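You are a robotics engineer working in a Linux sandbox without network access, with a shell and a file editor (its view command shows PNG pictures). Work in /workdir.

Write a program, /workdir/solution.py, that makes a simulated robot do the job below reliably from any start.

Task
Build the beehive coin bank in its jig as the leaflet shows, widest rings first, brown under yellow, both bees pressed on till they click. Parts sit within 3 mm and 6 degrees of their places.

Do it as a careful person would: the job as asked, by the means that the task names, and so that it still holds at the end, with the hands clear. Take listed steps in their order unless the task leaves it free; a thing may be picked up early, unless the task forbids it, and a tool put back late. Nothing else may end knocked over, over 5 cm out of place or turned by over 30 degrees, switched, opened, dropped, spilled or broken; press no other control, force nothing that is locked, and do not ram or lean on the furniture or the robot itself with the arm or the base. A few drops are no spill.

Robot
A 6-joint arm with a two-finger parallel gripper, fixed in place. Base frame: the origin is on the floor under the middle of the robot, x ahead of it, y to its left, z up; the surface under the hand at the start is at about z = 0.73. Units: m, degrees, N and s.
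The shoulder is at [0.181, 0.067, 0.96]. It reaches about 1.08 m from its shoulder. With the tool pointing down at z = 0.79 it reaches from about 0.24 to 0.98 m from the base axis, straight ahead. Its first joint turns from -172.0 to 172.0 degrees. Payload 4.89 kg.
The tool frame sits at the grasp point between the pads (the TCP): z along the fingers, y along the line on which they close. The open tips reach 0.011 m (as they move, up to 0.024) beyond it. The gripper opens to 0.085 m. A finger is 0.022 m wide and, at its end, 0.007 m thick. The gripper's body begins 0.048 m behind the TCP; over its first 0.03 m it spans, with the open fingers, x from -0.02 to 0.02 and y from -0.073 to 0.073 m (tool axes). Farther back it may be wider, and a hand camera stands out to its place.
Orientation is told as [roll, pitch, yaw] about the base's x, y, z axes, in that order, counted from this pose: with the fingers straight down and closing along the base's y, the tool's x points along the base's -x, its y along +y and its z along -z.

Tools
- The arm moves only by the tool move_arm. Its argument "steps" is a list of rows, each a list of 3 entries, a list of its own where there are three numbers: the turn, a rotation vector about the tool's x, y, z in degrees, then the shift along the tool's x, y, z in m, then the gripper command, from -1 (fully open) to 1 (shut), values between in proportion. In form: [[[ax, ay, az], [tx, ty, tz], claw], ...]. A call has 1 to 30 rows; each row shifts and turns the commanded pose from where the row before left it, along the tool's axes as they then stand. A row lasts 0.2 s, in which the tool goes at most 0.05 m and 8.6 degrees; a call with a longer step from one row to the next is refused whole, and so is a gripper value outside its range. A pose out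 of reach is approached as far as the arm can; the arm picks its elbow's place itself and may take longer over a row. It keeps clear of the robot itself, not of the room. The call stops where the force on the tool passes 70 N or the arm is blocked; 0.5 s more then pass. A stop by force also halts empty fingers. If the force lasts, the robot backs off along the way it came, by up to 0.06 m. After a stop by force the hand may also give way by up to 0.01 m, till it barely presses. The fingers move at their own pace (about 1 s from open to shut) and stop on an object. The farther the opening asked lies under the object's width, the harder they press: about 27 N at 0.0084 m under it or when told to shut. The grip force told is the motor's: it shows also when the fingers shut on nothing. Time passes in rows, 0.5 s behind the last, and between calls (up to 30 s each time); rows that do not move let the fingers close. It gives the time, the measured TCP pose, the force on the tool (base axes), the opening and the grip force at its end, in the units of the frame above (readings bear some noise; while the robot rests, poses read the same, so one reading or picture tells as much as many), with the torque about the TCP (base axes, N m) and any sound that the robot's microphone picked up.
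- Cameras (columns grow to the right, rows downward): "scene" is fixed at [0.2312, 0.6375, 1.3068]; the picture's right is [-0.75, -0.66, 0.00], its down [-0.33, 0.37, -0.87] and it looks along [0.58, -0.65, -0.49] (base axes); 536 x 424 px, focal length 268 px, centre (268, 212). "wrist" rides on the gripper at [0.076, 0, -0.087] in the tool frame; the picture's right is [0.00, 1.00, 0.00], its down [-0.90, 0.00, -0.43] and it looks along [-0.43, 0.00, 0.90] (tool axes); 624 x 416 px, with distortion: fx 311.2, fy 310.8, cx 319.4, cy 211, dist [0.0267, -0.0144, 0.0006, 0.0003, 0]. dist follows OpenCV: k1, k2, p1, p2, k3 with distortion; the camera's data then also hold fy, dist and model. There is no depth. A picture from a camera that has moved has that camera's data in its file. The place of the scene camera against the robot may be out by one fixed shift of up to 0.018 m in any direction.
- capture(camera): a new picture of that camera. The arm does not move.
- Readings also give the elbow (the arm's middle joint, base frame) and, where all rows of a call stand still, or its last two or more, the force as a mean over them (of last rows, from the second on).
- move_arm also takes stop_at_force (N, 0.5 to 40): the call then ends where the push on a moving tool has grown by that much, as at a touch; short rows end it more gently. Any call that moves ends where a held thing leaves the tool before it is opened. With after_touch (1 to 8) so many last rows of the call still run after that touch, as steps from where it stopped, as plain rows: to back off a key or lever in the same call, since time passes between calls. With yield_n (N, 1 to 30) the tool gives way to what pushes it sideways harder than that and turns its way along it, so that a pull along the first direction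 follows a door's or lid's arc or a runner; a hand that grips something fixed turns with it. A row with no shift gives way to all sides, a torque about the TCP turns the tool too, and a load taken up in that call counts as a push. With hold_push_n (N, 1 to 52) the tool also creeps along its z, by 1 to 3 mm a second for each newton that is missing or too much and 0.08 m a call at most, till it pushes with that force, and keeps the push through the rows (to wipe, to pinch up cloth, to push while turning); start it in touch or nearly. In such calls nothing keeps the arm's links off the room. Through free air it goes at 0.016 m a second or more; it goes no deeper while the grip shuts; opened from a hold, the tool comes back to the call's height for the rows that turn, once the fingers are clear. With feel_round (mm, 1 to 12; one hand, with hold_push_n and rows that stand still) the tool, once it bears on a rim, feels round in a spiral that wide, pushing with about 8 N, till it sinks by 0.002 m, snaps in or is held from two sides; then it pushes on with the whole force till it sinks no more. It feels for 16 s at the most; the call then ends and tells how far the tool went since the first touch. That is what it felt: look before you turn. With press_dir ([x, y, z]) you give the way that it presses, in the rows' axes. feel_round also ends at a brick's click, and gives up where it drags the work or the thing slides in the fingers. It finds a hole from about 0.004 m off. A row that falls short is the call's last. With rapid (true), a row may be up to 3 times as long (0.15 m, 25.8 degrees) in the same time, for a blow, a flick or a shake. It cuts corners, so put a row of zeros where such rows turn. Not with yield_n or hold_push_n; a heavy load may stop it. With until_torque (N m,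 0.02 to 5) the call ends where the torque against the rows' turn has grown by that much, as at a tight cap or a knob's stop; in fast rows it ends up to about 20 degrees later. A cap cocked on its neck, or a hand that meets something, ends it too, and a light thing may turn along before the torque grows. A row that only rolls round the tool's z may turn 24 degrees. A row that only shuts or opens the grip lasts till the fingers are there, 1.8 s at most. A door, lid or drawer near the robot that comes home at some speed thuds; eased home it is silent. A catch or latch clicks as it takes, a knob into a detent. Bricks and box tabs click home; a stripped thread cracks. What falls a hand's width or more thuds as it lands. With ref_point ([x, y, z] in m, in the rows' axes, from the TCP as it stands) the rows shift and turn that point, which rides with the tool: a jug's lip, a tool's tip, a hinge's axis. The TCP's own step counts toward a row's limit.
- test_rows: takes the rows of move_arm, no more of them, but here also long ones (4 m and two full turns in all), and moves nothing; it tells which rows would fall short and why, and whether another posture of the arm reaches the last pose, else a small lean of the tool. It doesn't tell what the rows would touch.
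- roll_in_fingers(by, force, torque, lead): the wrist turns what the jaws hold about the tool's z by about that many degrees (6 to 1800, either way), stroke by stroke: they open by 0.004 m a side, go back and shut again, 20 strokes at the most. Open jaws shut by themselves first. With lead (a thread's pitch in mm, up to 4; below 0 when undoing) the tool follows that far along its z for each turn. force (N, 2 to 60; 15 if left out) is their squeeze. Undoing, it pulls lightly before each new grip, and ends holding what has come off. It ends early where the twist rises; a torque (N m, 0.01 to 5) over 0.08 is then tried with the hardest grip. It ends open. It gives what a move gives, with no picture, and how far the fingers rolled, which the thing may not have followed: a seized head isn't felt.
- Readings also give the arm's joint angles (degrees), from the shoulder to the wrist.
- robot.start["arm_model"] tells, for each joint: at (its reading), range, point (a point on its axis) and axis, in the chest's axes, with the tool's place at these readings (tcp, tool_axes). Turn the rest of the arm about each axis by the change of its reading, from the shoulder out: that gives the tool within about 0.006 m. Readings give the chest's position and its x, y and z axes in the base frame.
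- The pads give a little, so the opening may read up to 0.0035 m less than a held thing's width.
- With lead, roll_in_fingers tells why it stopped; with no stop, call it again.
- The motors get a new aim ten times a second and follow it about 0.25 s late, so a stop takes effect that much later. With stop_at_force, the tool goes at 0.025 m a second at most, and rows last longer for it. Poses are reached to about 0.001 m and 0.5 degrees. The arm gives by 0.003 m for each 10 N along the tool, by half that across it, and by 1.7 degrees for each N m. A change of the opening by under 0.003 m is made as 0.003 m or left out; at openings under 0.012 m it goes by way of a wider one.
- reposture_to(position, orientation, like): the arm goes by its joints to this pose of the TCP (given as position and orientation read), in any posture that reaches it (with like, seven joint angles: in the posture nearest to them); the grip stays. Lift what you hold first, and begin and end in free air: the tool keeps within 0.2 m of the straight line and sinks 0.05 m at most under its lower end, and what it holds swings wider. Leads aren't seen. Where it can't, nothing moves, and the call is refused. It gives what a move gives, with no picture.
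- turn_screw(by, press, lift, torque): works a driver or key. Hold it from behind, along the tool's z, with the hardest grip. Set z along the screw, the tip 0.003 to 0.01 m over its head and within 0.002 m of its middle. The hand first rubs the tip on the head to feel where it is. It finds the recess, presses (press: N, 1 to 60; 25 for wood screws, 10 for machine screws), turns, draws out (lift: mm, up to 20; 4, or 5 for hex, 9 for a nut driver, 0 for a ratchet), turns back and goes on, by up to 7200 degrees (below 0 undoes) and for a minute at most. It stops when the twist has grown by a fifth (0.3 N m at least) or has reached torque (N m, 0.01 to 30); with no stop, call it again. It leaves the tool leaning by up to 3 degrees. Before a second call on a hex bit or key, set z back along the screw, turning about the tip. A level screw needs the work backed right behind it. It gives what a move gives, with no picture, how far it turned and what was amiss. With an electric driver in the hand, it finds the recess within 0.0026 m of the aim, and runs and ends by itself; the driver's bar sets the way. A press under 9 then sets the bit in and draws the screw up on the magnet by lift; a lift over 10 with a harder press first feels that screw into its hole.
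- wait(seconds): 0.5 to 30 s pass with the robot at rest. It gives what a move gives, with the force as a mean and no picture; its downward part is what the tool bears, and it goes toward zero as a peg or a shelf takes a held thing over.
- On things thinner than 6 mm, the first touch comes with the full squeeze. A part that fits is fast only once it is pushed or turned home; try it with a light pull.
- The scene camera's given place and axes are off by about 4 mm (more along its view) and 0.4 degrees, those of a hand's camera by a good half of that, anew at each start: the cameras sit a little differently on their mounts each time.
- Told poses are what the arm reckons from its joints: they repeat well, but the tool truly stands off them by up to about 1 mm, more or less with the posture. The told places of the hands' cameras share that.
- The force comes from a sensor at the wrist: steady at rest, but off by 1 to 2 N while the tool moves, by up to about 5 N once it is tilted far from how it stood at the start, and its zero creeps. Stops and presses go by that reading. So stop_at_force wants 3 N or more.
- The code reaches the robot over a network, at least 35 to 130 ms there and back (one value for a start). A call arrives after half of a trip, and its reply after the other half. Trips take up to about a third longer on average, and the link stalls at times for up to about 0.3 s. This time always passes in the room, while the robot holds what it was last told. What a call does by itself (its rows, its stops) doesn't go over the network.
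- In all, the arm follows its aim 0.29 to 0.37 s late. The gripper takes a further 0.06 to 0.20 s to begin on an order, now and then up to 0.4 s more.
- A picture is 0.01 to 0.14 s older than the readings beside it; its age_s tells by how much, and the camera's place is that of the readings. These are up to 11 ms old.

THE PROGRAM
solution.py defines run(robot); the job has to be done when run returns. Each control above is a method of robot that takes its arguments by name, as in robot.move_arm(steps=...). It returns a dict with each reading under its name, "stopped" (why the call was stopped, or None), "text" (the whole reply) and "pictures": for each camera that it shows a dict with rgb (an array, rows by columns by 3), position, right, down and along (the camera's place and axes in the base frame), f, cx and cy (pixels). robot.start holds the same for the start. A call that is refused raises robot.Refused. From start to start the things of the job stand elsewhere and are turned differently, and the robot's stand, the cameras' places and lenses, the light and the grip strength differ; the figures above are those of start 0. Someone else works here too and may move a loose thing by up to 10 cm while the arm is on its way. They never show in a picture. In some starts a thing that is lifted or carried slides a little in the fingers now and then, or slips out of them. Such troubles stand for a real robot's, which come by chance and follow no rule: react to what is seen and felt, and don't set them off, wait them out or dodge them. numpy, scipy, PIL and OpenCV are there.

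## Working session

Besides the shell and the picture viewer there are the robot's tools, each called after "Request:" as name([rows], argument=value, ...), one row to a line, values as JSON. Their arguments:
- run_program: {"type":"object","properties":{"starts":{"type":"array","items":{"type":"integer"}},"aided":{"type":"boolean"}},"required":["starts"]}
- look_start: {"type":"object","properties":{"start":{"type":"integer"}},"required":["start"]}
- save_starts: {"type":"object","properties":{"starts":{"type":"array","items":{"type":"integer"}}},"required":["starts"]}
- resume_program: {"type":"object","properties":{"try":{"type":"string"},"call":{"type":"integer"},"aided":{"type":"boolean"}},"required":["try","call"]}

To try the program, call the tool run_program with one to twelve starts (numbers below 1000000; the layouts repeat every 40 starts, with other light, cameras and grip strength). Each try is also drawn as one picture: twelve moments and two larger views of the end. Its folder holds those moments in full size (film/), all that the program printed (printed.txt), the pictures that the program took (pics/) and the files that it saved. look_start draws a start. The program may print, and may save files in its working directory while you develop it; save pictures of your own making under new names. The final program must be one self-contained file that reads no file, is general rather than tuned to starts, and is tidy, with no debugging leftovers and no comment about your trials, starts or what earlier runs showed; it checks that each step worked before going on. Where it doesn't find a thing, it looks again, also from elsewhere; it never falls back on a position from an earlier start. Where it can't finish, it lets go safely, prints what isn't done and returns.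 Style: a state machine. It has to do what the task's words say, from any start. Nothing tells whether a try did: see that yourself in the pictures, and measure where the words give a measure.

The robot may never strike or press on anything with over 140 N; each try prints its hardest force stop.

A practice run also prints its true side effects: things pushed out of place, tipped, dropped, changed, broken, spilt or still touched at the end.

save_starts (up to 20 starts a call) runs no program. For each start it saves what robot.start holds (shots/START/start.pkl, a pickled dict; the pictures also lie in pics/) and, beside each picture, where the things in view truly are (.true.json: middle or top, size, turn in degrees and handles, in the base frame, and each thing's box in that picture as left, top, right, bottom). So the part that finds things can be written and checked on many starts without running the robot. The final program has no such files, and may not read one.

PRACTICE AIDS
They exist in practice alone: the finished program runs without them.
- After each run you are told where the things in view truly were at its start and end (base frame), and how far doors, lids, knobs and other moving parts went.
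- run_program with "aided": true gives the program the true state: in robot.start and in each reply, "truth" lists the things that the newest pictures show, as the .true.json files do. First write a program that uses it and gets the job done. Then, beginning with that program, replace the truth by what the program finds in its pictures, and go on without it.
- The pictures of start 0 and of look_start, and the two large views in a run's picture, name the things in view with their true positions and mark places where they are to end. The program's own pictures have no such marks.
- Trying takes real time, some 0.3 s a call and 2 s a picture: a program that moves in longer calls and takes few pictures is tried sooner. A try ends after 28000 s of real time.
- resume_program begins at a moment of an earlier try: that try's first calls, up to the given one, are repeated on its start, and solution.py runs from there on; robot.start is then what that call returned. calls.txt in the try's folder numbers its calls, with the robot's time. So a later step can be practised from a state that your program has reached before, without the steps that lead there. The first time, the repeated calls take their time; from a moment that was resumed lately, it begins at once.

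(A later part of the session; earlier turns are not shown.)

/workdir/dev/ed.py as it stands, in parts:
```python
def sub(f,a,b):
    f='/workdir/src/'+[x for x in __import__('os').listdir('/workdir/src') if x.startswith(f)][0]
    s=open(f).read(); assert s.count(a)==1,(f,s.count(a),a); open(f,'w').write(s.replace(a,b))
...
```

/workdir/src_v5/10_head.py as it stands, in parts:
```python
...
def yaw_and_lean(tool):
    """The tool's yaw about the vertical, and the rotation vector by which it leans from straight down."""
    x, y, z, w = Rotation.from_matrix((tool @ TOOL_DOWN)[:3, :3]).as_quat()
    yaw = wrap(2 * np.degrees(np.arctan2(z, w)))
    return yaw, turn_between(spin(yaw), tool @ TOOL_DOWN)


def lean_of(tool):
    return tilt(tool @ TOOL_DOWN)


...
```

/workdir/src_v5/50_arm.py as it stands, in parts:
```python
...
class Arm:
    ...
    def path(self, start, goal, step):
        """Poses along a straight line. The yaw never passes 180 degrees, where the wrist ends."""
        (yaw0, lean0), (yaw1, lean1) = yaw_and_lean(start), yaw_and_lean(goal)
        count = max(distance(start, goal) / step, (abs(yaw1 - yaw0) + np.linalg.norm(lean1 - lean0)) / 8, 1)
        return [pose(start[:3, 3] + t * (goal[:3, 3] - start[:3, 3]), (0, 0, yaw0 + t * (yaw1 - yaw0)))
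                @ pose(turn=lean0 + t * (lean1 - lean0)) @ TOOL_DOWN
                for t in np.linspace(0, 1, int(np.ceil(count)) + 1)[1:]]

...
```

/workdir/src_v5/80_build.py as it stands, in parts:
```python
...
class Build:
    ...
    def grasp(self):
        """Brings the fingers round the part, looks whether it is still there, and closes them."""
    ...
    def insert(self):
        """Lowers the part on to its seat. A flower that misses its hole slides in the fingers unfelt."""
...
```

```bash
cd /workdir && cat src/70_bench.py
```

```text
# ---------------------------------------------------------------- what is known of the bench

def softened(errors, scale):
    """Errors whose squares grow only slowly beyond the scale, so that stray edges weigh little."""
    return np.sign(errors) * scale * np.sqrt(np.log1p((errors / scale) ** 2))


def calibrate(shape, site, correction, views, height_known):
    """Fits the wrist camera's mount and the plinth's pose to the plinth's edges in several views.

    Returns both, and whether the result can be trusted.
    """
    scale = np.array([0.001, 0.001, 0.001, 1, 1, 1])
    free = np.array([1, 1, 0 if height_known else 1, 0, 0, 1])
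    told = np.r_[correction[:3, 3], turn_between(np.eye(4), correction)] / scale
    for reach in (0.012, 0.006, 0.003, 0.0015):
        views = [View(view.picture, correction, view.fingers) for view in views]
        edges = [find_edges(shape, site, view, reach) for view in views]

        def residuals(values):
            mount, where = nudged(np.eye(4), values[:6] * scale), nudged(site, values[6:] * scale * free)
            for view in views:
                view.camera = view.told @ mount
            errors = np.concatenate([misfit(where, view, e) for view, e in zip(views, edges)])
            return np.r_[softened(errors, max(0.4, 250 * reach)), values * np.repeat([0.2, 4, 0.01, 0.01], 3)]

        fit = least_squares(residuals, np.r_[told, np.zeros(6)])
        told = fit.x[:6]
        correction, site = nudged(np.eye(4), told * scale), nudged(site, fit.x[6:] * scale * free)
    share = (abs(fit.fun[:-12]) < 0.55).sum() / max(sum(e[3] for e in edges), 1)
    return correction, site, share > 0.6 and np.linalg.norm(correction[:3, 3]) < 0.015


class Bench:
    """Where the plinth (the site) and the parts are, and what stands in the hand's way."""

    def __init__(self):
        self.plinth = plinth_shape()
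        self.parts = parts_in_order()
        self.site = None
        self.stands = []

    def seat(self, part):
        return self.site @ part.seat

    def floors(self):
        """The level surfaces that a part may lie on, from the top down: their poses and half sizes."""
        stack = sum(CARD for part in self.parts if part.fitted and part.kind == "plate")
        levels = [(PLINTH_HEIGHT + stack, (apothem(ROOF_RADIUS), ROOF_RADIUS))] if stack else []
        levels += [(PLINTH_HEIGHT, PLINTH_HALF), (0, BOARD_HALF), (-BOARD_HEIGHT, WORK_AREA_HALF)]
        return [(raised(self.site, height), np.array(half)) for height, half in levels]

    def floor(self, points):
        """The height of the surface at each of these places."""
        offsets = abs(transform(inverse(self.site), points)[..., :2])
        return np.max([np.where((offsets < half).all(-1), floor[2, 3], TABLE_Z) for floor, half in self.floors()], axis=0)

    def headroom(self, points):
        return float((points[..., 2] - self.floor(points)).min())

    def dowels(self):
        return [transform(self.site, column((0, side * DOWEL_Y), DOWEL_RADIUS, PLINTH_HEIGHT, DOWEL_TOP))
                for side in (-1, 1)]

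    def hive(self):
        """The dowels and the parts that are fitted, as separate bodies."""
        return self.dowels() + [part.solid for part in self.parts if part.fitted]

    def leaflet(self):
        z, y = np.mgrid[-BOARD_HEIGHT:LEAFLET_HEIGHT:0.008, -LEAFLET_HALF_WIDTH:LEAFLET_HALF_WIDTH:0.008].reshape(2, -1)
        return transform(self.site, np.c_[LEAFLET_FOOT + z * np.tan(np.radians(LEAFLET_LEAN)), y, z])

    def obstacles(self, but=None):
        """Points on all that stands on the board."""
        jig = prism(rectangle(*np.add(PLINTH_HALF, JIG_WALL)), JIG_HEIGHT)
        stand = prism(rectangle(STAND_HALF, STAND_HALF), STAND_HEIGHT)
        return np.vstack([transform(self.site, np.vstack([self.plinth.solid, jig])), *self.dowels(),
                          *[transform(where, stand) for where in self.stands],
                          *[part.solid for part in self.parts if part is not but and part.pose is not None]])

    def spare_places(self):
        """Poses on the board beside the plinth, with their x pointing away from it."""
        return [self.site @ pose((x, side * y, 0), (0, 0, side * 90))
                for x in (-0.09, -0.025, 0.04) for y in (0.18, 0.23, 0.28) for side in (-1, 1)]

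    def find_plinth(self, views):
        board, half = pose((*WORK_AREA_MIDDLE, TABLE_Z + BOARD_HEIGHT)), np.array(WORK_AREA_HALF)
        fits = [anneal(self.plinth, guess, views, (0.006, 0.006, 0, 0, 0, 6), blur=0.006)
                for guess in guesses(self.plinth, views, self.plinth.rests, board, -half, half, 2)]
        where, score = max(fits, key=lambda fit: fit[1], default=(None, 0))
        if score > 0.45:
            self.site = pose(where[:3, 3], (0, 0, wrap(heading(where), 180)))
        return score > 0.45

    def turn_to_holes(self, views):
        """Of the plinth's two ways round, takes the one that has the flowers' holes on dark spots."""
        holes = [(FLOWER_HOLE[0], side * FLOWER_HOLE[1], PLINTH_HEIGHT) for side in (-1, 1)]
        self.site = min((self.site, self.site @ spin(180)), key=lambda site: sum(
            sample(view.image, view.project(transform(site, holes))).sum() for view in views))

    def follow_plinth(self, view, hidden):
        """Notes how far the plinth has slid within its jig."""
        where, share, hits = polish(self.plinth, self.site, [view.without(self.hive() + [hidden])], FLAT, (0.002, 0.001))
        if share > 0.7 and hits > 20 and distance(where, self.site) < 0.003:
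            self.site = where

    def find_hole(self, part, view):
        """Moves a flower's seat on to the dark spot that the picture shows close by."""
        grid = np.mgrid[-44:45, -44:45, :1][..., 0].T * 0.00025
        pixels = view.project(transform(self.seat(part), grid + FLOWER_HOLE_DEPTH * UP))
        spot = np.linalg.norm(grid[22:-22, 22:-22], axis=2) > HOLE_RADIUS
        match = cv2.matchTemplate(sample(view.image, pixels).sum(2), np.float32(spot), cv2.TM_CCOEFF_NORMED)
        _, score, _, (x, y) = cv2.minMaxLoc(match)
        if score > 0.8:
            part.seat = part.seat @ pose(grid[y + 22, x + 22])

    def screened(self, part, views, height):
        """The views without the things above this height that may hide the part or be taken for it."""
        if part.kind == "flower":
            return views
        others = [other.solid for other in self.parts if other is not part and other.pose is not None
                  and (other.fitted or part.kind == "bee" and other.shape.colour == "yellow")]
        hidden = [body for body in self.dowels() + others if body[:, 2].max() > height + 0.002]
        return [view.without(hidden) for view in views]

    def recognise(self, part, guess, views, fallen=False):
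        """Fits the part from a guess. Returns its pose and how sure that is, where 1 is sure enough."""
        shape = part.shape
        views = self.screened(part, views, transform(guess, shape.solid)[:, 2].min())
        if part.kind == "plate":
            spread = (0.008, 0.008, 0.01, 14, 14, 8) if fallen else (0.004, 0.004, 0.004, 4, 4, 6)
            rough, _ = anneal(shape, guess, views, spread, rounds=20 if fallen else 12)
            where, share, hits = best_polish(shape, [guess] + [rough @ spin(turn) for turn in (0, 60, -60)], views)
            floor, sureness = self.floor(where[:3, 3]), min(share / 0.72, hits / 40)
            if tilt(where) < 2.5 and abs(where[2, 3] - floor) < 0.003:
                where = polish(shape, at_height(levelled(where), floor), views, FLAT, (0.002, 0.001))[0]
        else:
            where, score = anneal(shape, guess, views, (0.002, 0.002, 0, 0, 0, 20), blur=0.002)
            if fallen:
                askew, its_score = anneal(shape, where, views, (0.003, 0.003, 0.005, 20, 20, 20), blur=0.002, rounds=16)
                where, score = max((where, score), (askew, 0.75 * its_score), key=lambda fit: fit[1])
            if part.kind == "flower" and tilt(where) < 1:
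                where = polish(shape, where, views, FLAT, (0.002, 0.001))[0]
            sureness = score / 0.52
        middle = transform(where, shape.middle)
        possible = self.headroom(middle) > 0 and transform(inverse(self.site), middle)[0] < LEAFLET_FOOT + 0.02
        return where, sureness * possible

    def candidates(self, part, views, near, fallen):
        """Guesses of where the part is: where it was, upright on the board, then in any rest on any floor."""
        floors, rests = self.floors(), part.shape.rests
        low, high = -np.array(WORK_AREA_HALF), np.array([LEAFLET_FOOT, WORK_AREA_HALF[1]])
        others = [(floor, poses, True) for poses in (rests[:1], rests[1:]) for floor in floors] if fallen else []
        if near is not None:
            yield near, False
            centre = transform(inverse(self.site), near[:3, 3])[:2]
            low, high = centre - 0.12, centre + 0.12
        for (floor, half), poses, askew in [(floors[-2], rests[:1], False)] + others:
            patch = np.maximum(low, -half - 0.01), np.minimum(high, half + 0.01)
            if (patch[0] < patch[1]).all():
                for guess in guesses(part.shape, self.screened(part, views, floor[2, 3]), poses, floor, *patch, 5):
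                    yield guess, askew

    def locate(self, part, views, near=None, fallen=True):
        """Looks for a loose part, round a pose if one is given. Returns its likeliest pose and how sure that is."""
        twins = [other.pose for other in self.parts
                 if other.kind == part.kind == "bee" and other is not part and other.pose is not None]
        best = None, 0
        for guess, askew in self.candidates(part, views, near, fallen):
            where, sureness = self.recognise(part, guess, views, askew)
            if sureness > best[1] and not (any(is_near(part, where, other, 0.012, 180) for other in twins)
                                           or any(is_near(part, where, other, 0.006, 20) for other in part.ruled_out)):
                best = where, sureness
            if best[1] > 1.2:
                break
        return best

    def on_seat(self, part, views):
        """The part's pose if the pictures show it on or in its seat, else None."""
        shape, seat = part.shape, self.seat(part)
        if part.kind == "plate":
            views = [view.without(self.dowels()) for view in views]
            where, share, hits = polish(shape, seat, views, reaches=(0.0015, 0.001))
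            return seat if share > 0.6 and hits > 25 and is_near(part, where, seat, 0.004, 4) else None
        where, score = anneal(shape, seat, views, (0.003, 0.003, 0, 0, 0, 10), blur=0.002)
        if part.kind == "bee":
            return seat if score > 0.5 and distance(where, seat) < 0.004 else None
        rise = polish(shape, where, views, (1, 1, 1, 0, 0, 1), (0.002, 0.001))[0][2, 3] - seat[2, 3]
        where = polish(shape, where, views, FLAT, (0.002, 0.001))[0]
        return where if score > 0.55 and rise < 0.005 and distance(where, seat) < 0.011 else None
```

```bash
cd /workdir && cat src/80_build.py
```

```text
# ---------------------------------------------------------------- the state machine

class Build:
    """Each state is a method that does one step, checks it and returns the next state."""

    def __init__(self, robot):
        self.arm, self.bench = Arm(robot), Bench()
        self.views = []
        self.calibrations = 0
        self.part = None        # the part that is being fitted
        self.way = None         # the way that is chosen for it, and the grasp of that way
        self.grip = None
        self.held = None        # its pose in the tool's frame, while it is in the hand
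        self.target = None      # the pose that it is being brought to
        self.setbacks = 0       # stops and misses since it was taken
        self.trouble = None     # why the job is given up

    def run(self):
        state = self.find_plinth
        while state:
            try:
                state = state()
            except self.arm.robot.Refused as refusal:
                state = None if self.trouble else self.give_up(f"a call was refused ({refusal})")
        missing = [part.name for part in self.bench.parts if not part.fitted]
        print(f"Not done, as {self.trouble}: {', '.join(missing)}." if missing else "The beehive is built.")

    # ------------------------------------------------------------ planning

    def over_site(self, x, y, z, yaw):
        return tool_pose(self.bench.site[:3, 3] + (x, y, z), yaw)

    def room(self, tool, opening, obstacles):
        """The gap that hand and wrist keep at this pose, as far as it matters; far below zero if out of reach."""
        reach = self.arm.reach
        play = 0.002 * reach.spare_angle(tool)
        if play < -0.01 or not reach.allows(tool):
            return -1.0
        wrist = min(np.linalg.norm(obstacles - joint, axis=1).min() for joint in reach.joints(tool)) - 0.07
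        floor = self.bench.headroom(hand_points(tool, opening)) + 0.0045
        return min(clearance(tool, opening, obstacles), wrist, floor, play, ENOUGH_ROOM)

    def grasp_pose(self, grasp):
        """The tool's pose for this grasp, with the fingers clear of the floor."""
        tool = self.part.pose @ grasp.tool
        return raised(tool, max(0.0015 - self.bench.headroom(hand_points(tool, grasp.width)), 0))

    def grasp_room(self, grasp, obstacles):
        """The gap that the hand keeps on its way to this grasp. Its last stretch is felt, and may be tighter."""
        tool = self.grasp_pose(grasp)
        if distance(tool, self.part.pose @ grasp.tool) > 0.009:
            return -1.0
        rooms = [self.room(backed(tool, back), grasp.opening, obstacles) for back in (LOOK_BACK, 0.02, 0)]
        return min(*rooms, 2.5 * rooms[0])

    def choose_grasp(self):
        """Picks the most direct way that leaves the hand room. Returns whether there is one."""
        part, best = self.part, -np.inf
        obstacles = np.vstack([self.bench.obstacles(but=part), self.bench.leaflet()])
        for way in part.ways:
            for index, grasp in enumerate(way.grasps if best < ENOUGH_ROOM - way.detour else []):
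                tool, room = part.pose @ grasp.tool, self.grasp_room(grasp, obstacles)
                cost = (way.detour + 0.001 * index / len(way.grasps) + 0.003 * grasp.failures
                        + 8 * (1 + grasp.failures) * max(0.001 - room, 0) + 0.2 * (0.016 + grasp.width - grasp.opening)
                        + 2e-5 * lean_of(tool) + 1e-5 * abs(yaw_and_lean(tool)[0] - 90) + 0.01 * (tool - part.pose)[0, 3])
                if room > -0.007 and room - cost > best:
                    best, self.way, self.grip = room - cost, way, grasp
        return best > -np.inf

    def choose_target(self):
        """Of the poses that the chosen way may bring the part to, picks the one that leaves most room."""
        part, bench = self.part, self.bench
        obstacles, yaw_now = bench.obstacles(but=part), yaw_and_lean(self.arm.aim)[0]

        def merit(target):
            tool = target @ inverse(self.held)
            return (self.room(tool, self.grip.width, obstacles) - 2e-5 * lean_of(tool)
                    - 1e-5 * abs(yaw_and_lean(tool)[0] - yaw_now))

        def space(place):
            gap = np.linalg.norm(obstacles - place[:3, 3], axis=1).min()
            return min(gap, 0.09) - 0.01 * distance(place, part.pose) - 0.05 * np.hypot(*place[:2, 3])

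        if self.way.rests:
            spare = max(bench.spare_places(), key=space)
            places, step = [spare @ rest for rest in self.way.rests], 15
        else:
            places, step = [bench.seat(part)], part.symmetry
        self.target = max((place @ spin(turn) for place in places for turn in range(0, 360, step)), key=merit)

    def above_target(self, rise):
        """The tool's pose at which the held part is this far above its target."""
        return raised(self.target, rise) @ inverse(self.held)

    def rise(self):
        return (self.arm.pose @ self.held)[2, 3] - self.target[2, 3]

    # ------------------------------------------------------------ moves and looks

    def travel(self, goal):
        """Goes to the goal: straight if the empty hand has room on the way, else over all that is near."""
        arm, obstacles = self.arm, self.bench.obstacles(but=self.part if self.held is not None else None)
        path = [arm.aim] + arm.path(arm.aim, goal, 0.015)
        if self.held is None and min(clearance(tool, arm.width, obstacles) for tool in path) > 0.015:
            return arm.move(goal)
        load = np.zeros((0, 3)) if self.held is None else transform(self.held, self.part.shape.solid)
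        hang = max(tool[2, 3] - np.vstack([hand_points(tool, arm.width), transform(tool, load)])[:, 2].min()
                   for tool in path)
        gaps = np.min([np.linalg.norm(obstacles[:, :2] - tool[:2, 3], axis=1) for tool in path], axis=0)
        top = obstacles[gaps < 0.13, 2].max(initial=self.bench.site[2, 3] + FLOWER_LENGTH)
        return arm.move_over(goal, top + hang + 0.018)

    def lies_still(self):
        """Looks whether the part is still where it was seen."""
        part, view = self.part, self.arm.look()
        where, sureness = self.bench.recognise(part, part.pose, [view])
        before, now = transform(part.pose, part.shape.middle), transform(where, part.shape.middle)
        across_view = np.linalg.norm(np.cross(now - before, unit(before - view.eye)))
        return sureness > 0.8 and across_view < 0.005 and is_near(part, where, part.pose, 0.008, 20)

    def squeeze(self):
        """Closes the fingers, further if the gripper is weak. Returns whether they stopped on the part."""
        arm = self.arm
        for pinch in self.part.pinches:
            arm.grip(self.grip.width - pinch)
            if arm.reply["finger_force"] > 12:
                break
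        return abs(arm.width - self.grip.width) < 0.004

    def lift_clear(self):
        """Lifts the part gently until it is above all that stands close by. Returns whether nothing held it."""
        solid = transform(self.arm.pose @ self.held, self.part.shape.solid)
        obstacles = self.bench.obstacles(but=self.part)
        close = cKDTree(solid[:, :2]).query(obstacles[:, :2])[0] < 0.005
        rise = obstacles[close, 2].max(initial=0) - solid[:, 2].min() + 0.004
        return rise < 0 or not self.arm.touch(raised(self.arm.aim, rise), 10)

    def measure(self):
        """Looks how the part lies in the hand. Returns the view if the part is there, else None."""
        arm, shape = self.arm, self.part.shape
        view, expected = arm.look(), arm.pose @ self.held
        if self.part.kind == "plate":
            rough, _ = anneal(shape, expected, [view], (0.002, 0.001, 0.004, 1, 4, 1), arm.pose[:3, :3], 0.002)
            where, share, hits = best_polish(shape, [expected, raised(expected, -0.005), rough], [view])
            seen = share > 0.7 and hits > 30
        else:
            where, score = anneal(shape, expected, [view], (0, 0, 0.004, 0, 0, 0), blur=0.002)
            seen = score > 0.45
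        if seen:
            self.held = inverse(arm.pose) @ where
        return view if seen else None

    def let_go(self):
        """Opens the fingers a little and draws them back off the part."""
        arm = self.arm
        arm.grip(min(self.grip.width + 0.010, self.grip.opening))
        self.part.pose, self.held = arm.pose @ self.held, None
        arm.move(backed(arm.aim, 0.008), step=0.004, stop_at_force=8)
        arm.move(backed(arm.aim, 0.035))

    # ------------------------------------------------------------ states: getting to know the bench

    def find_plinth(self):
        arm, bench = self.arm, self.bench
        if self.calibrations == 0 and bench.find_plinth([arm.look_from_the_side()]):
            return self.calibrate
        for y in (0, 0.25, -0.25):
            arm.move_over(tool_pose((WORK_AREA_MIDDLE[0] - 0.1, y, TABLE_Z + 0.33), 0), TABLE_Z + 0.3)
            if bench.find_plinth([arm.look()]):
                return self.calibrate
        return self.give_up("the plinth is nowhere to be seen")

    def calibrate(self):
        """Looks at the plinth from several sides."""
        arm, bench = self.arm, self.bench
        self.calibrations += 1
        if self.calibrations > 3:
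            return self.give_up("the plinth could not be measured")
        arm.move(self.over_site(-0.05, 0, 0.29, 0))
        self.views = [arm.look()]
        if not bench.find_plinth(self.views):
            return self.find_plinth
        bench.site = polish(bench.plinth, bench.site, self.views, FLAT, (0.012, 0.005, 0.002))[0]
        for x, z, yaw in ((-0.03, 0.29, 90), (-0.03, 0.29, -90), (-0.075, 0.12, -90), (-0.075, 0.12, 90)):
            if z < DOWEL_TOP and arm.claw < 1:
                arm.grip(0)
            arm.move(self.over_site(x, 0, z, yaw))
            self.views.append(arm.look())
        arm.correction, bench.site, trusted = calibrate(bench.plinth, bench.site, np.eye(4), self.views, False)
        return self.feel_height if trusted else self.find_plinth

    def feel_height(self):
        """Touches the plinth, whose height the pictures cannot tell from the camera's."""
        arm, bench = self.arm, self.bench
        spot = bench.site @ tool_pose((0.010 - PLINTH_HALF[0], 0, PLINTH_HEIGHT + tip_reach(0)), 90)
        back = arm.aim
        arm.move(at_height(spot, back[2, 3]))
        touched = arm.touch(raised(spot, 0.015), 6) or arm.touch(raised(spot, -0.02), 4)
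        error = arm.pose[2, 3] - spot[2, 3]
        arm.move(raised(spot, 0.14))
        if not touched or abs(error) > 0.016:
            return self.find_plinth
        arm.correction, bench.site, _ = calibrate(bench.plinth, raised(bench.site, error), arm.correction, self.views, True)
        self.views = [View(view.picture, arm.correction, view.fingers) for view in self.views[:3]]
        bench.turn_to_holes(self.views)
        return self.survey

    def survey(self):
        for part in self.bench.parts:
            where, sureness = self.bench.locate(part, self.views, fallen=False)
            part.pose = where if sureness > 0.6 else None
            if part.kind == "flower" and part.pose is not None:
                self.bench.stands.append(part.pose)
        return self.next_part

    # ------------------------------------------------------------ states: one part after the other

    def next_part(self):
        self.part = next((part for part in self.bench.parts if not part.fitted), None)
        return self.find if self.part else self.inspect

    def find(self):
        """Looks at the part from just behind its grasp, until it lies where the hand expects it."""
        arm, part = self.arm, self.part
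        part.tries += 1
        if part.tries > MOST_TRIES:
            return self.give_up(f"the {part.name} could not be fitted")
        if part.pose is None or not self.choose_grasp():
            return self.search
        arm.grip(self.grip.opening)
        self.travel(backed(self.grasp_pose(self.grip), LOOK_BACK))
        if self.way.edge_on:
            return self.grasp
        expected = part.pose
        where, sureness = self.bench.locate(part, [arm.look()], near=expected)
        as_expected = where is not None and is_near(part, where, expected, 0.008, 20)
        if sureness < (0.8 if as_expected else 1):
            self.grip.failures += 1
            part.ruled_out.append(expected)
            return self.search
        part.see_at(where)
        return self.grasp if as_expected else self.find

    def search(self):
        """Looks over the middle of the bench, first from where the part was last, and then farther out."""
        arm, bench, part, views = self.arm, self.bench, self.part, []
        x, y = (0, 0) if part.pose is None else np.clip(part.pose[:2, 3] - bench.site[:2, 3], (-0.3, -0.3), (-0.02, 0.3))
        arm.grip(FULL_OPENING)
        for spots, enough in ((((x, y, 0), (-0.03, 0, 90), (-0.03, 0, -90)), 0.9),
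                              (((-0.03, -0.2, -90), (-0.22, 0, 0), (-0.03, 0.2, 90)), 0.35)):
            for x, y, yaw in spots:
                self.travel(self.over_site(x, y, 0.27, yaw))
                views.append(arm.look())
            if bench.on_seat(part, views[:3]) is not None:
                return self.verify
            where, sureness = bench.locate(part, views)
            if sureness > enough:
                part.see_at(where)
                return self.find
        if not part.ruled_out:
            return self.give_up(f"the {part.name} is nowhere to be seen")
        part.ruled_out.clear()
        return self.search

    def grasp(self):
        """Brings the fingers round the part, looks whether it is still there, and closes them."""
        arm, part, seat = self.arm, self.part, self.bench.seat(self.part)
        in_seat = not self.way.rests and is_near(part, part.pose, seat, 0.011, 180)
        if in_seat:     # it leans, so its top shows farther off than where the pads will meet it
            part.pose = shifted(part.pose, (seat - part.pose)[:3, 3] / 4)
        tool = self.grasp_pose(self.grip)
        if self.grasp_room(self.grip, self.bench.obstacles(but=part)) < -0.009:
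            return self.find
        arm.move(backed(tool, LOOK_BACK - 0.015))
        arm.touch(tool, 5)
        if distance(arm.pose, tool) < 0.004 and (self.way.edge_on or self.lies_still()):
            if self.squeeze():
                off = (inverse(arm.pose) @ tool)[:3, 3]
                self.held, self.setbacks = shifted(inverse(tool) @ part.pose, off * [1, 0, 1]), 0
                part.ruled_out.clear()
                self.choose_target()
                return self.straighten if in_seat else self.carry
            arm.grip(self.grip.opening)
        self.grip.failures += 1
        arm.move(backed(tool, LOOK_BACK))
        return self.search if self.way.edge_on else self.find

    def carry(self):
        """Brings the part over its target."""
        if not self.lift_clear() or not self.travel(self.above_target(self.part.hover)):
            return self.recover
        return self.lay_down if self.way.rests else self.align

    def align(self):
        """Measures how the part lies in the hand and, where it matters, where its seat is now."""
        part, bench = self.part, self.bench
        view = self.measure()
        if not view:
            return self.recover
        turn, offset = heading(inverse(bench.seat(part)) @ self.target), 0
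        if part.kind == "flower":
            bench.find_hole(part, view)
            offset = STEM_OFFSETS[self.setbacks % len(STEM_OFFSETS)]
        elif self.setbacks:
            bench.follow_plinth(view, transform(self.arm.pose @ self.held, part.shape.solid))
        self.target = shifted(bench.seat(part) @ spin(turn), offset * unit(self.arm.pose[:3, 0] * [1, 1, 0]))
        return self.insert

    def insert(self):
        """Lowers the part on to its seat. A flower that misses its hole slides in the fingers unfelt."""
        arm, part, clicks = self.arm, self.part, self.arm.clicks
        arm.move(self.above_target(part.hover - 0.003))
        if part.kind == "flower":
            arm.touch(self.above_target(part.entry - 0.006), part.push)
            if not self.measure() or self.rise() > part.entry - 0.003:
                return self.recover
        if not arm.lost_hold:
            arm.touch(self.above_target(-0.002 - 0.0004 * part.push), part.push)
        if self.setbacks > 1 and self.rise() > part.entry - 0.005 and not arm.lost_hold:
            arm.push_down(part.push, feel_round=5)
        part.clicked = arm.clicks > clicks
        if self.rise() > part.entry - 0.005 and not part.clicked:
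            return self.recover
        self.let_go()
        return self.verify

    def straighten(self):
        """Sets a part upright that is already on or in its seat."""
        if self.arm.touch(self.above_target(0), self.part.push) and self.arm.lost_hold:
            self.arm.touch(self.above_target(0), self.part.push)
        self.let_go()
        return self.verify

    def verify(self):
        """Looks whether the part is on its seat."""
        arm, bench, part = self.arm, self.bench, self.part
        above = at_height(arm.aim, max(arm.aim[2, 3], bench.site[2, 3] + DOWEL_TOP + 0.035))
        arm.move(above, tool_pose(above[:3, 3], yaw_and_lean(above)[0]))
        where = bench.on_seat(part, [arm.look()])
        if where is None:
            return self.search
        part.pose = where
        if part.kind == "bee" and not part.clicked:
            return self.press
        part.fitted = is_near(part, where, bench.seat(part), 0.0025, 5)
        return self.next_part

    def press(self):
        """Presses a bee that sits on its dowel with the shut fingers until it clicks."""
        arm, part, clicks = self.arm, self.part, self.arm.clicks
        head = self.bench.seat(part) @ tool_pose((0, 0, BEE_HEIGHT + tip_reach(0)), 90)
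        arm.grip(0)
        self.travel(raised(head, 0.018))
        arm.touch(raised(head, -0.02), 35)
        if arm.clicks == clicks:
            arm.push_down(50)
        part.clicked = arm.clicks > clicks or arm.pose[2, 3] < head[2, 3] + 0.001
        arm.move(raised(head, 0.018))
        part.tries += 1
        arm.grip(0.04)
        return self.verify if part.tries <= MOST_TRIES else self.give_up(f"the {part.name} does not click")

    def recover(self):
        """After a stop or a miss: tries again if the part is still in the hand, else looks where it fell."""
        arm, part = self.arm, self.part
        self.setbacks += 1
        if part.kind == "flower":
            holding = self.measure()
        else:
            arm.send(arm.still(2))
            holding = arm.reply["finger_force"] > 5
        if not holding:
            self.let_go()
            return self.verify if is_near(part, part.pose, self.target, part.hover + 0.01, 180) else self.search
        if self.setbacks > MOST_SETBACKS or distance(self.held, inverse(self.grip.tool)) > MOST_SLIDE:
            self.grip.failures += 1
            return self.put_back
        if offset_from(part, arm.pose @ self.held, self.target)[0] > 0.01 or self.way.rests:
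            return self.carry
        return self.align if not arm.touch(self.above_target(part.hover), 10) else self.recover

    def put_back(self):
        """Brings the part back to where it was taken."""
        self.target = self.part.pose
        self.lift_clear()
        self.travel(self.above_target(self.part.hover if self.part.kind == "flower" else 0.02))
        return self.lay_down

    def lay_down(self):
        self.arm.move(self.above_target(0.02))
        self.arm.touch(self.above_target(-0.002), 4)
        self.let_go()
        return self.finish if self.trouble else self.search

    # ------------------------------------------------------------ states: the end

    def inspect(self):
        """Looks once more at the flowers, which sit loosely."""
        self.travel(self.over_site(-0.04, 0, DOWEL_TOP + 0.07, 90))
        view = self.arm.look()
        for part in self.bench.parts:
            where = self.bench.on_seat(part, [view]) if part.kind == "flower" else part.pose
            if where is None or not is_near(part, where, self.bench.seat(part), 0.0035, 6):
                self.part, part.fitted = part, False
                return self.find
        return self.finish

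    def give_up(self, reason):
        self.trouble = reason
        return self.finish if self.held is None else self.put_back

    def finish(self):
        """Takes the hand clear of the work."""
        arm = self.arm
        if self.bench.site is not None:
            arm.move_over(self.over_site(-0.22, 0, 0.26, yaw_and_lean(arm.aim)[0]), self.bench.site[2, 3] + 0.22)


def run(robot):
    Build(robot).run()
```

```bash
cd /workdir && cat dev/ed.py dev/hook.py dev/make.py dev/tr.sh && python3 - <<'E'
import sys; sys.path.insert(0,'dev')
from ed import sub
sub('60', '''    symmetry: int = 180         # the least turn about its z that leaves it the same
''', '''    symmetry: int = 180         # the least turn about its z that leaves it the same
    yaw: float = 90             # of the tool, at which the hive is least in the camera's way
''')
sub('60', "pinches=(0.0009,), push=3, symmetry=60)", "pinches=(0.0009,), push=3, symmetry=60, yaw=-90 * side)")
sub('80', '''                cost = (way.detour + 0.001 * index / len(way.grasps) + 0.003 * grasp.failures
                        + 8 * (1 + grasp.failures) * max(0.001 - room, 0) + 0.2 * (0.016 + grasp.width - grasp.opening)
                        + 2e-5 * lean_of(tool) + 1e-5 * abs(yaw_and_lean(tool)[0] - 90) + 0.01 * (tool - part.pose)[0, 3])
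''', '''                tightness = 8 * (1 + grasp.failures) * max(0.001 - room, 0) + 0.2 * (0.016 + grasp.width - grasp.opening)
                stretch = 2 * lean_of(tool) + abs(yaw_and_lean(tool)[0] - part.yaw) + 1000 * (tool - part.pose)[0, 3]
                cost = way.detour + 0.001 * index / len(way.grasps) + 0.003 * grasp.failures + tightness + 1e-5 * stretch
''')
E
python3 dev/make.py hook && awk 'length > 122 {print FILENAME": "FNR": "length}' src/*.py
```

```text
def sub(f,a,b):
    f='/workdir/src/'+[x for x in __import__('os').listdir('/workdir/src') if x.startswith(f)][0]
    s=open(f).read(); assert s.count(a)==1,(f,s.count(a),a); open(f,'w').write(s.replace(a,b))
def between(f,a,b,new):
    """replaces from the start of a up to (not including) b"""
    f='/workdir/src/'+[x for x in __import__('os').listdir('/workdir/src') if x.startswith(f)][0]
    s=open(f).read(); assert s.count(a)==1,(f,s.count(a),a); i=s.index(a); j=s.index(b,i+1) if b else len(s)
    open(f,'w').write(s[:i]+new+s[j:])


# ---- dev hook
import pickle, time as _time, traceback
np.set_printoptions(precision=1, suppress=True, linewidth=170)
class Spy:
    def __init__(s, robot):
        s._r=robot; s.start=robot.start; s.Refused=robot.Refused; s.log=[]; s.tag=''; s.truth={}; s.build=None; s.before=None
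    def __getattr__(s, name):
        f=getattr(s._r,name)
        def call(**kw):
            r=(s.before and s.before(s,name,kw)) or f(**kw)
            s.log.append((name,s.tag,kw,{k:v for k,v in r.items() if k!='pictures'}))
            if r.get('truth'): s.truth=r['truth']
            return r
        return call
TN={'roof':'slotted hive roof','right bee':'bee cap','left bee':'bee cap','pink flower':'pink card flower','blue flower':'blue card flower'}
def vs_truth(spy,part,where):
    L=[t for t in spy.truth or [] if t['name']==TN.get(part.name,part.name)]
    if not L or where is None: return ''
    c=transform(where,part.shape.middle); t=min(L,key=lambda t:np.linalg.norm(c-t['centre']))
    return f"err {(c-t['centre'])*1000} yaw {wrap(heading(where)-t['yaw']-90,part.symmetry):.1f} tilt {tilt(where):.1f}/{t['tilt']}"
INJECT=None; STATES=None; AFTER=None
def run(robot):
    if 'position' not in robot.start: robot.start={**robot.wait(seconds=0.5),'arm_model':robot.start['arm_model']}
    spy=Spy(robot); b=Build(spy); spy.build=b; spy.before=INJECT
    out=open('trace.txt','w'); state=b.find_plinth; seq=[]; states=[]
    if STATES:
        STATE=min(STATES,key=lambda s:np.linalg.norm(np.array(s[0])-robot.start['position'])+1e-4*abs(s[1]-robot.start['clock']))[2]
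        st=pickle.loads(STATE[1]); b.bench.site,b.arm.correction,b.bench.stands,b.arm.claw=st['site'],st['corr'],st['stands'],STATE[2]
        for p,(w,f) in zip(b.bench.parts,st['parts']):
            p.pose,p.fitted,p.clicked=w,f,f
            if p.name==st['part']: b.part=p
        state=getattr(b,STATE[0])
    try:
        while state:
            name=state.__name__; spy.tag=name+':'+(b.part.name if b.part else ''); t0=_time.process_time(); n0=len(spy.log)
            states.append((name,len(spy.log),pickle.dumps(dict(site=b.bench.site,corr=b.arm.correction,stands=b.bench.stands,held=b.held,part=b.part and b.part.name,parts=[(p.pose,p.fitted) for p in b.bench.parts]))))
            state=state(); r=b.arm.reply; info=''
            if name in('calibrate','feel_height'): info=f"site {b.bench.site[:3,3]*1000} {heading(b.bench.site):.2f} mount {b.arm.correction[:3,3]*1000} {turn_between(np.eye(4),b.arm.correction)*10}"
            elif name=='survey': info=' '.join('-' if p.pose is None else '+' for p in b.bench.parts)
            elif name in('find','search') and b.part: info=vs_truth(spy,b.part,b.part.pose)
            elif b.held is not None: info=f"held {b.held[:3,3]*1000} "+(vs_truth(spy,b.part,b.arm.pose@b.held) if name=='align' else '')
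            print(f"{len(spy.log):4d} {r['clock']:6.1f} cpu{_time.process_time()-t0:4.1f} {spy.tag:32s} w{r['gripper_width']*1000:.1f} f{r['finger_force']} {info}",[x[3].get('heard') for x in spy.log[n0:] if x[3].get('heard')] or '',file=out,flush=True)
            seq.append(name)
            if AFTER: state=AFTER(spy,b,name,state)
            if name=='next_part':
                if seq[1:]!=['grasp','carry','align','insert','verify','next_part'] and 'survey' not in seq: print(spy.tag[10:],' '.join(x[:3] for x in seq))
                seq=[]
        print('last:',' '.join(x[:3] for x in seq),b.trouble,[p.name for p in b.bench.parts if not p.fitted][:1])
    except Exception: print(traceback.format_exc()[-900:])
    pickle.dump(spy.log,open('log.pkl','wb')); pickle.dump(states,open('states.pkl','wb'))
import glob,sys
s=''.join(open(f).read() for f in sorted(glob.glob('/workdir/src/*.py')))
for h in sys.argv[1:]: s+=open('/workdir/dev/'+h+'.py').read()
compile(s,'s','exec'); open('/workdir/solution.py','w').write(s); print(len(s.split('\n')),'lines')
#!/bin/bash
# short trace: tr.sh DIR [from] [count]
tail -n +${2:-1} $1/trace.txt | head -${3:-70} | sed 's/cpu *[0-9.]* //; s/  */ /g; s/ ring//; s/ flower//; s/\[ /[/g' | cut -c1-125
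1513 lines
src/30_shapes.py: 111: 123
src/40_fit.py: 70: 134
src/80_build.py: 205: 124
```

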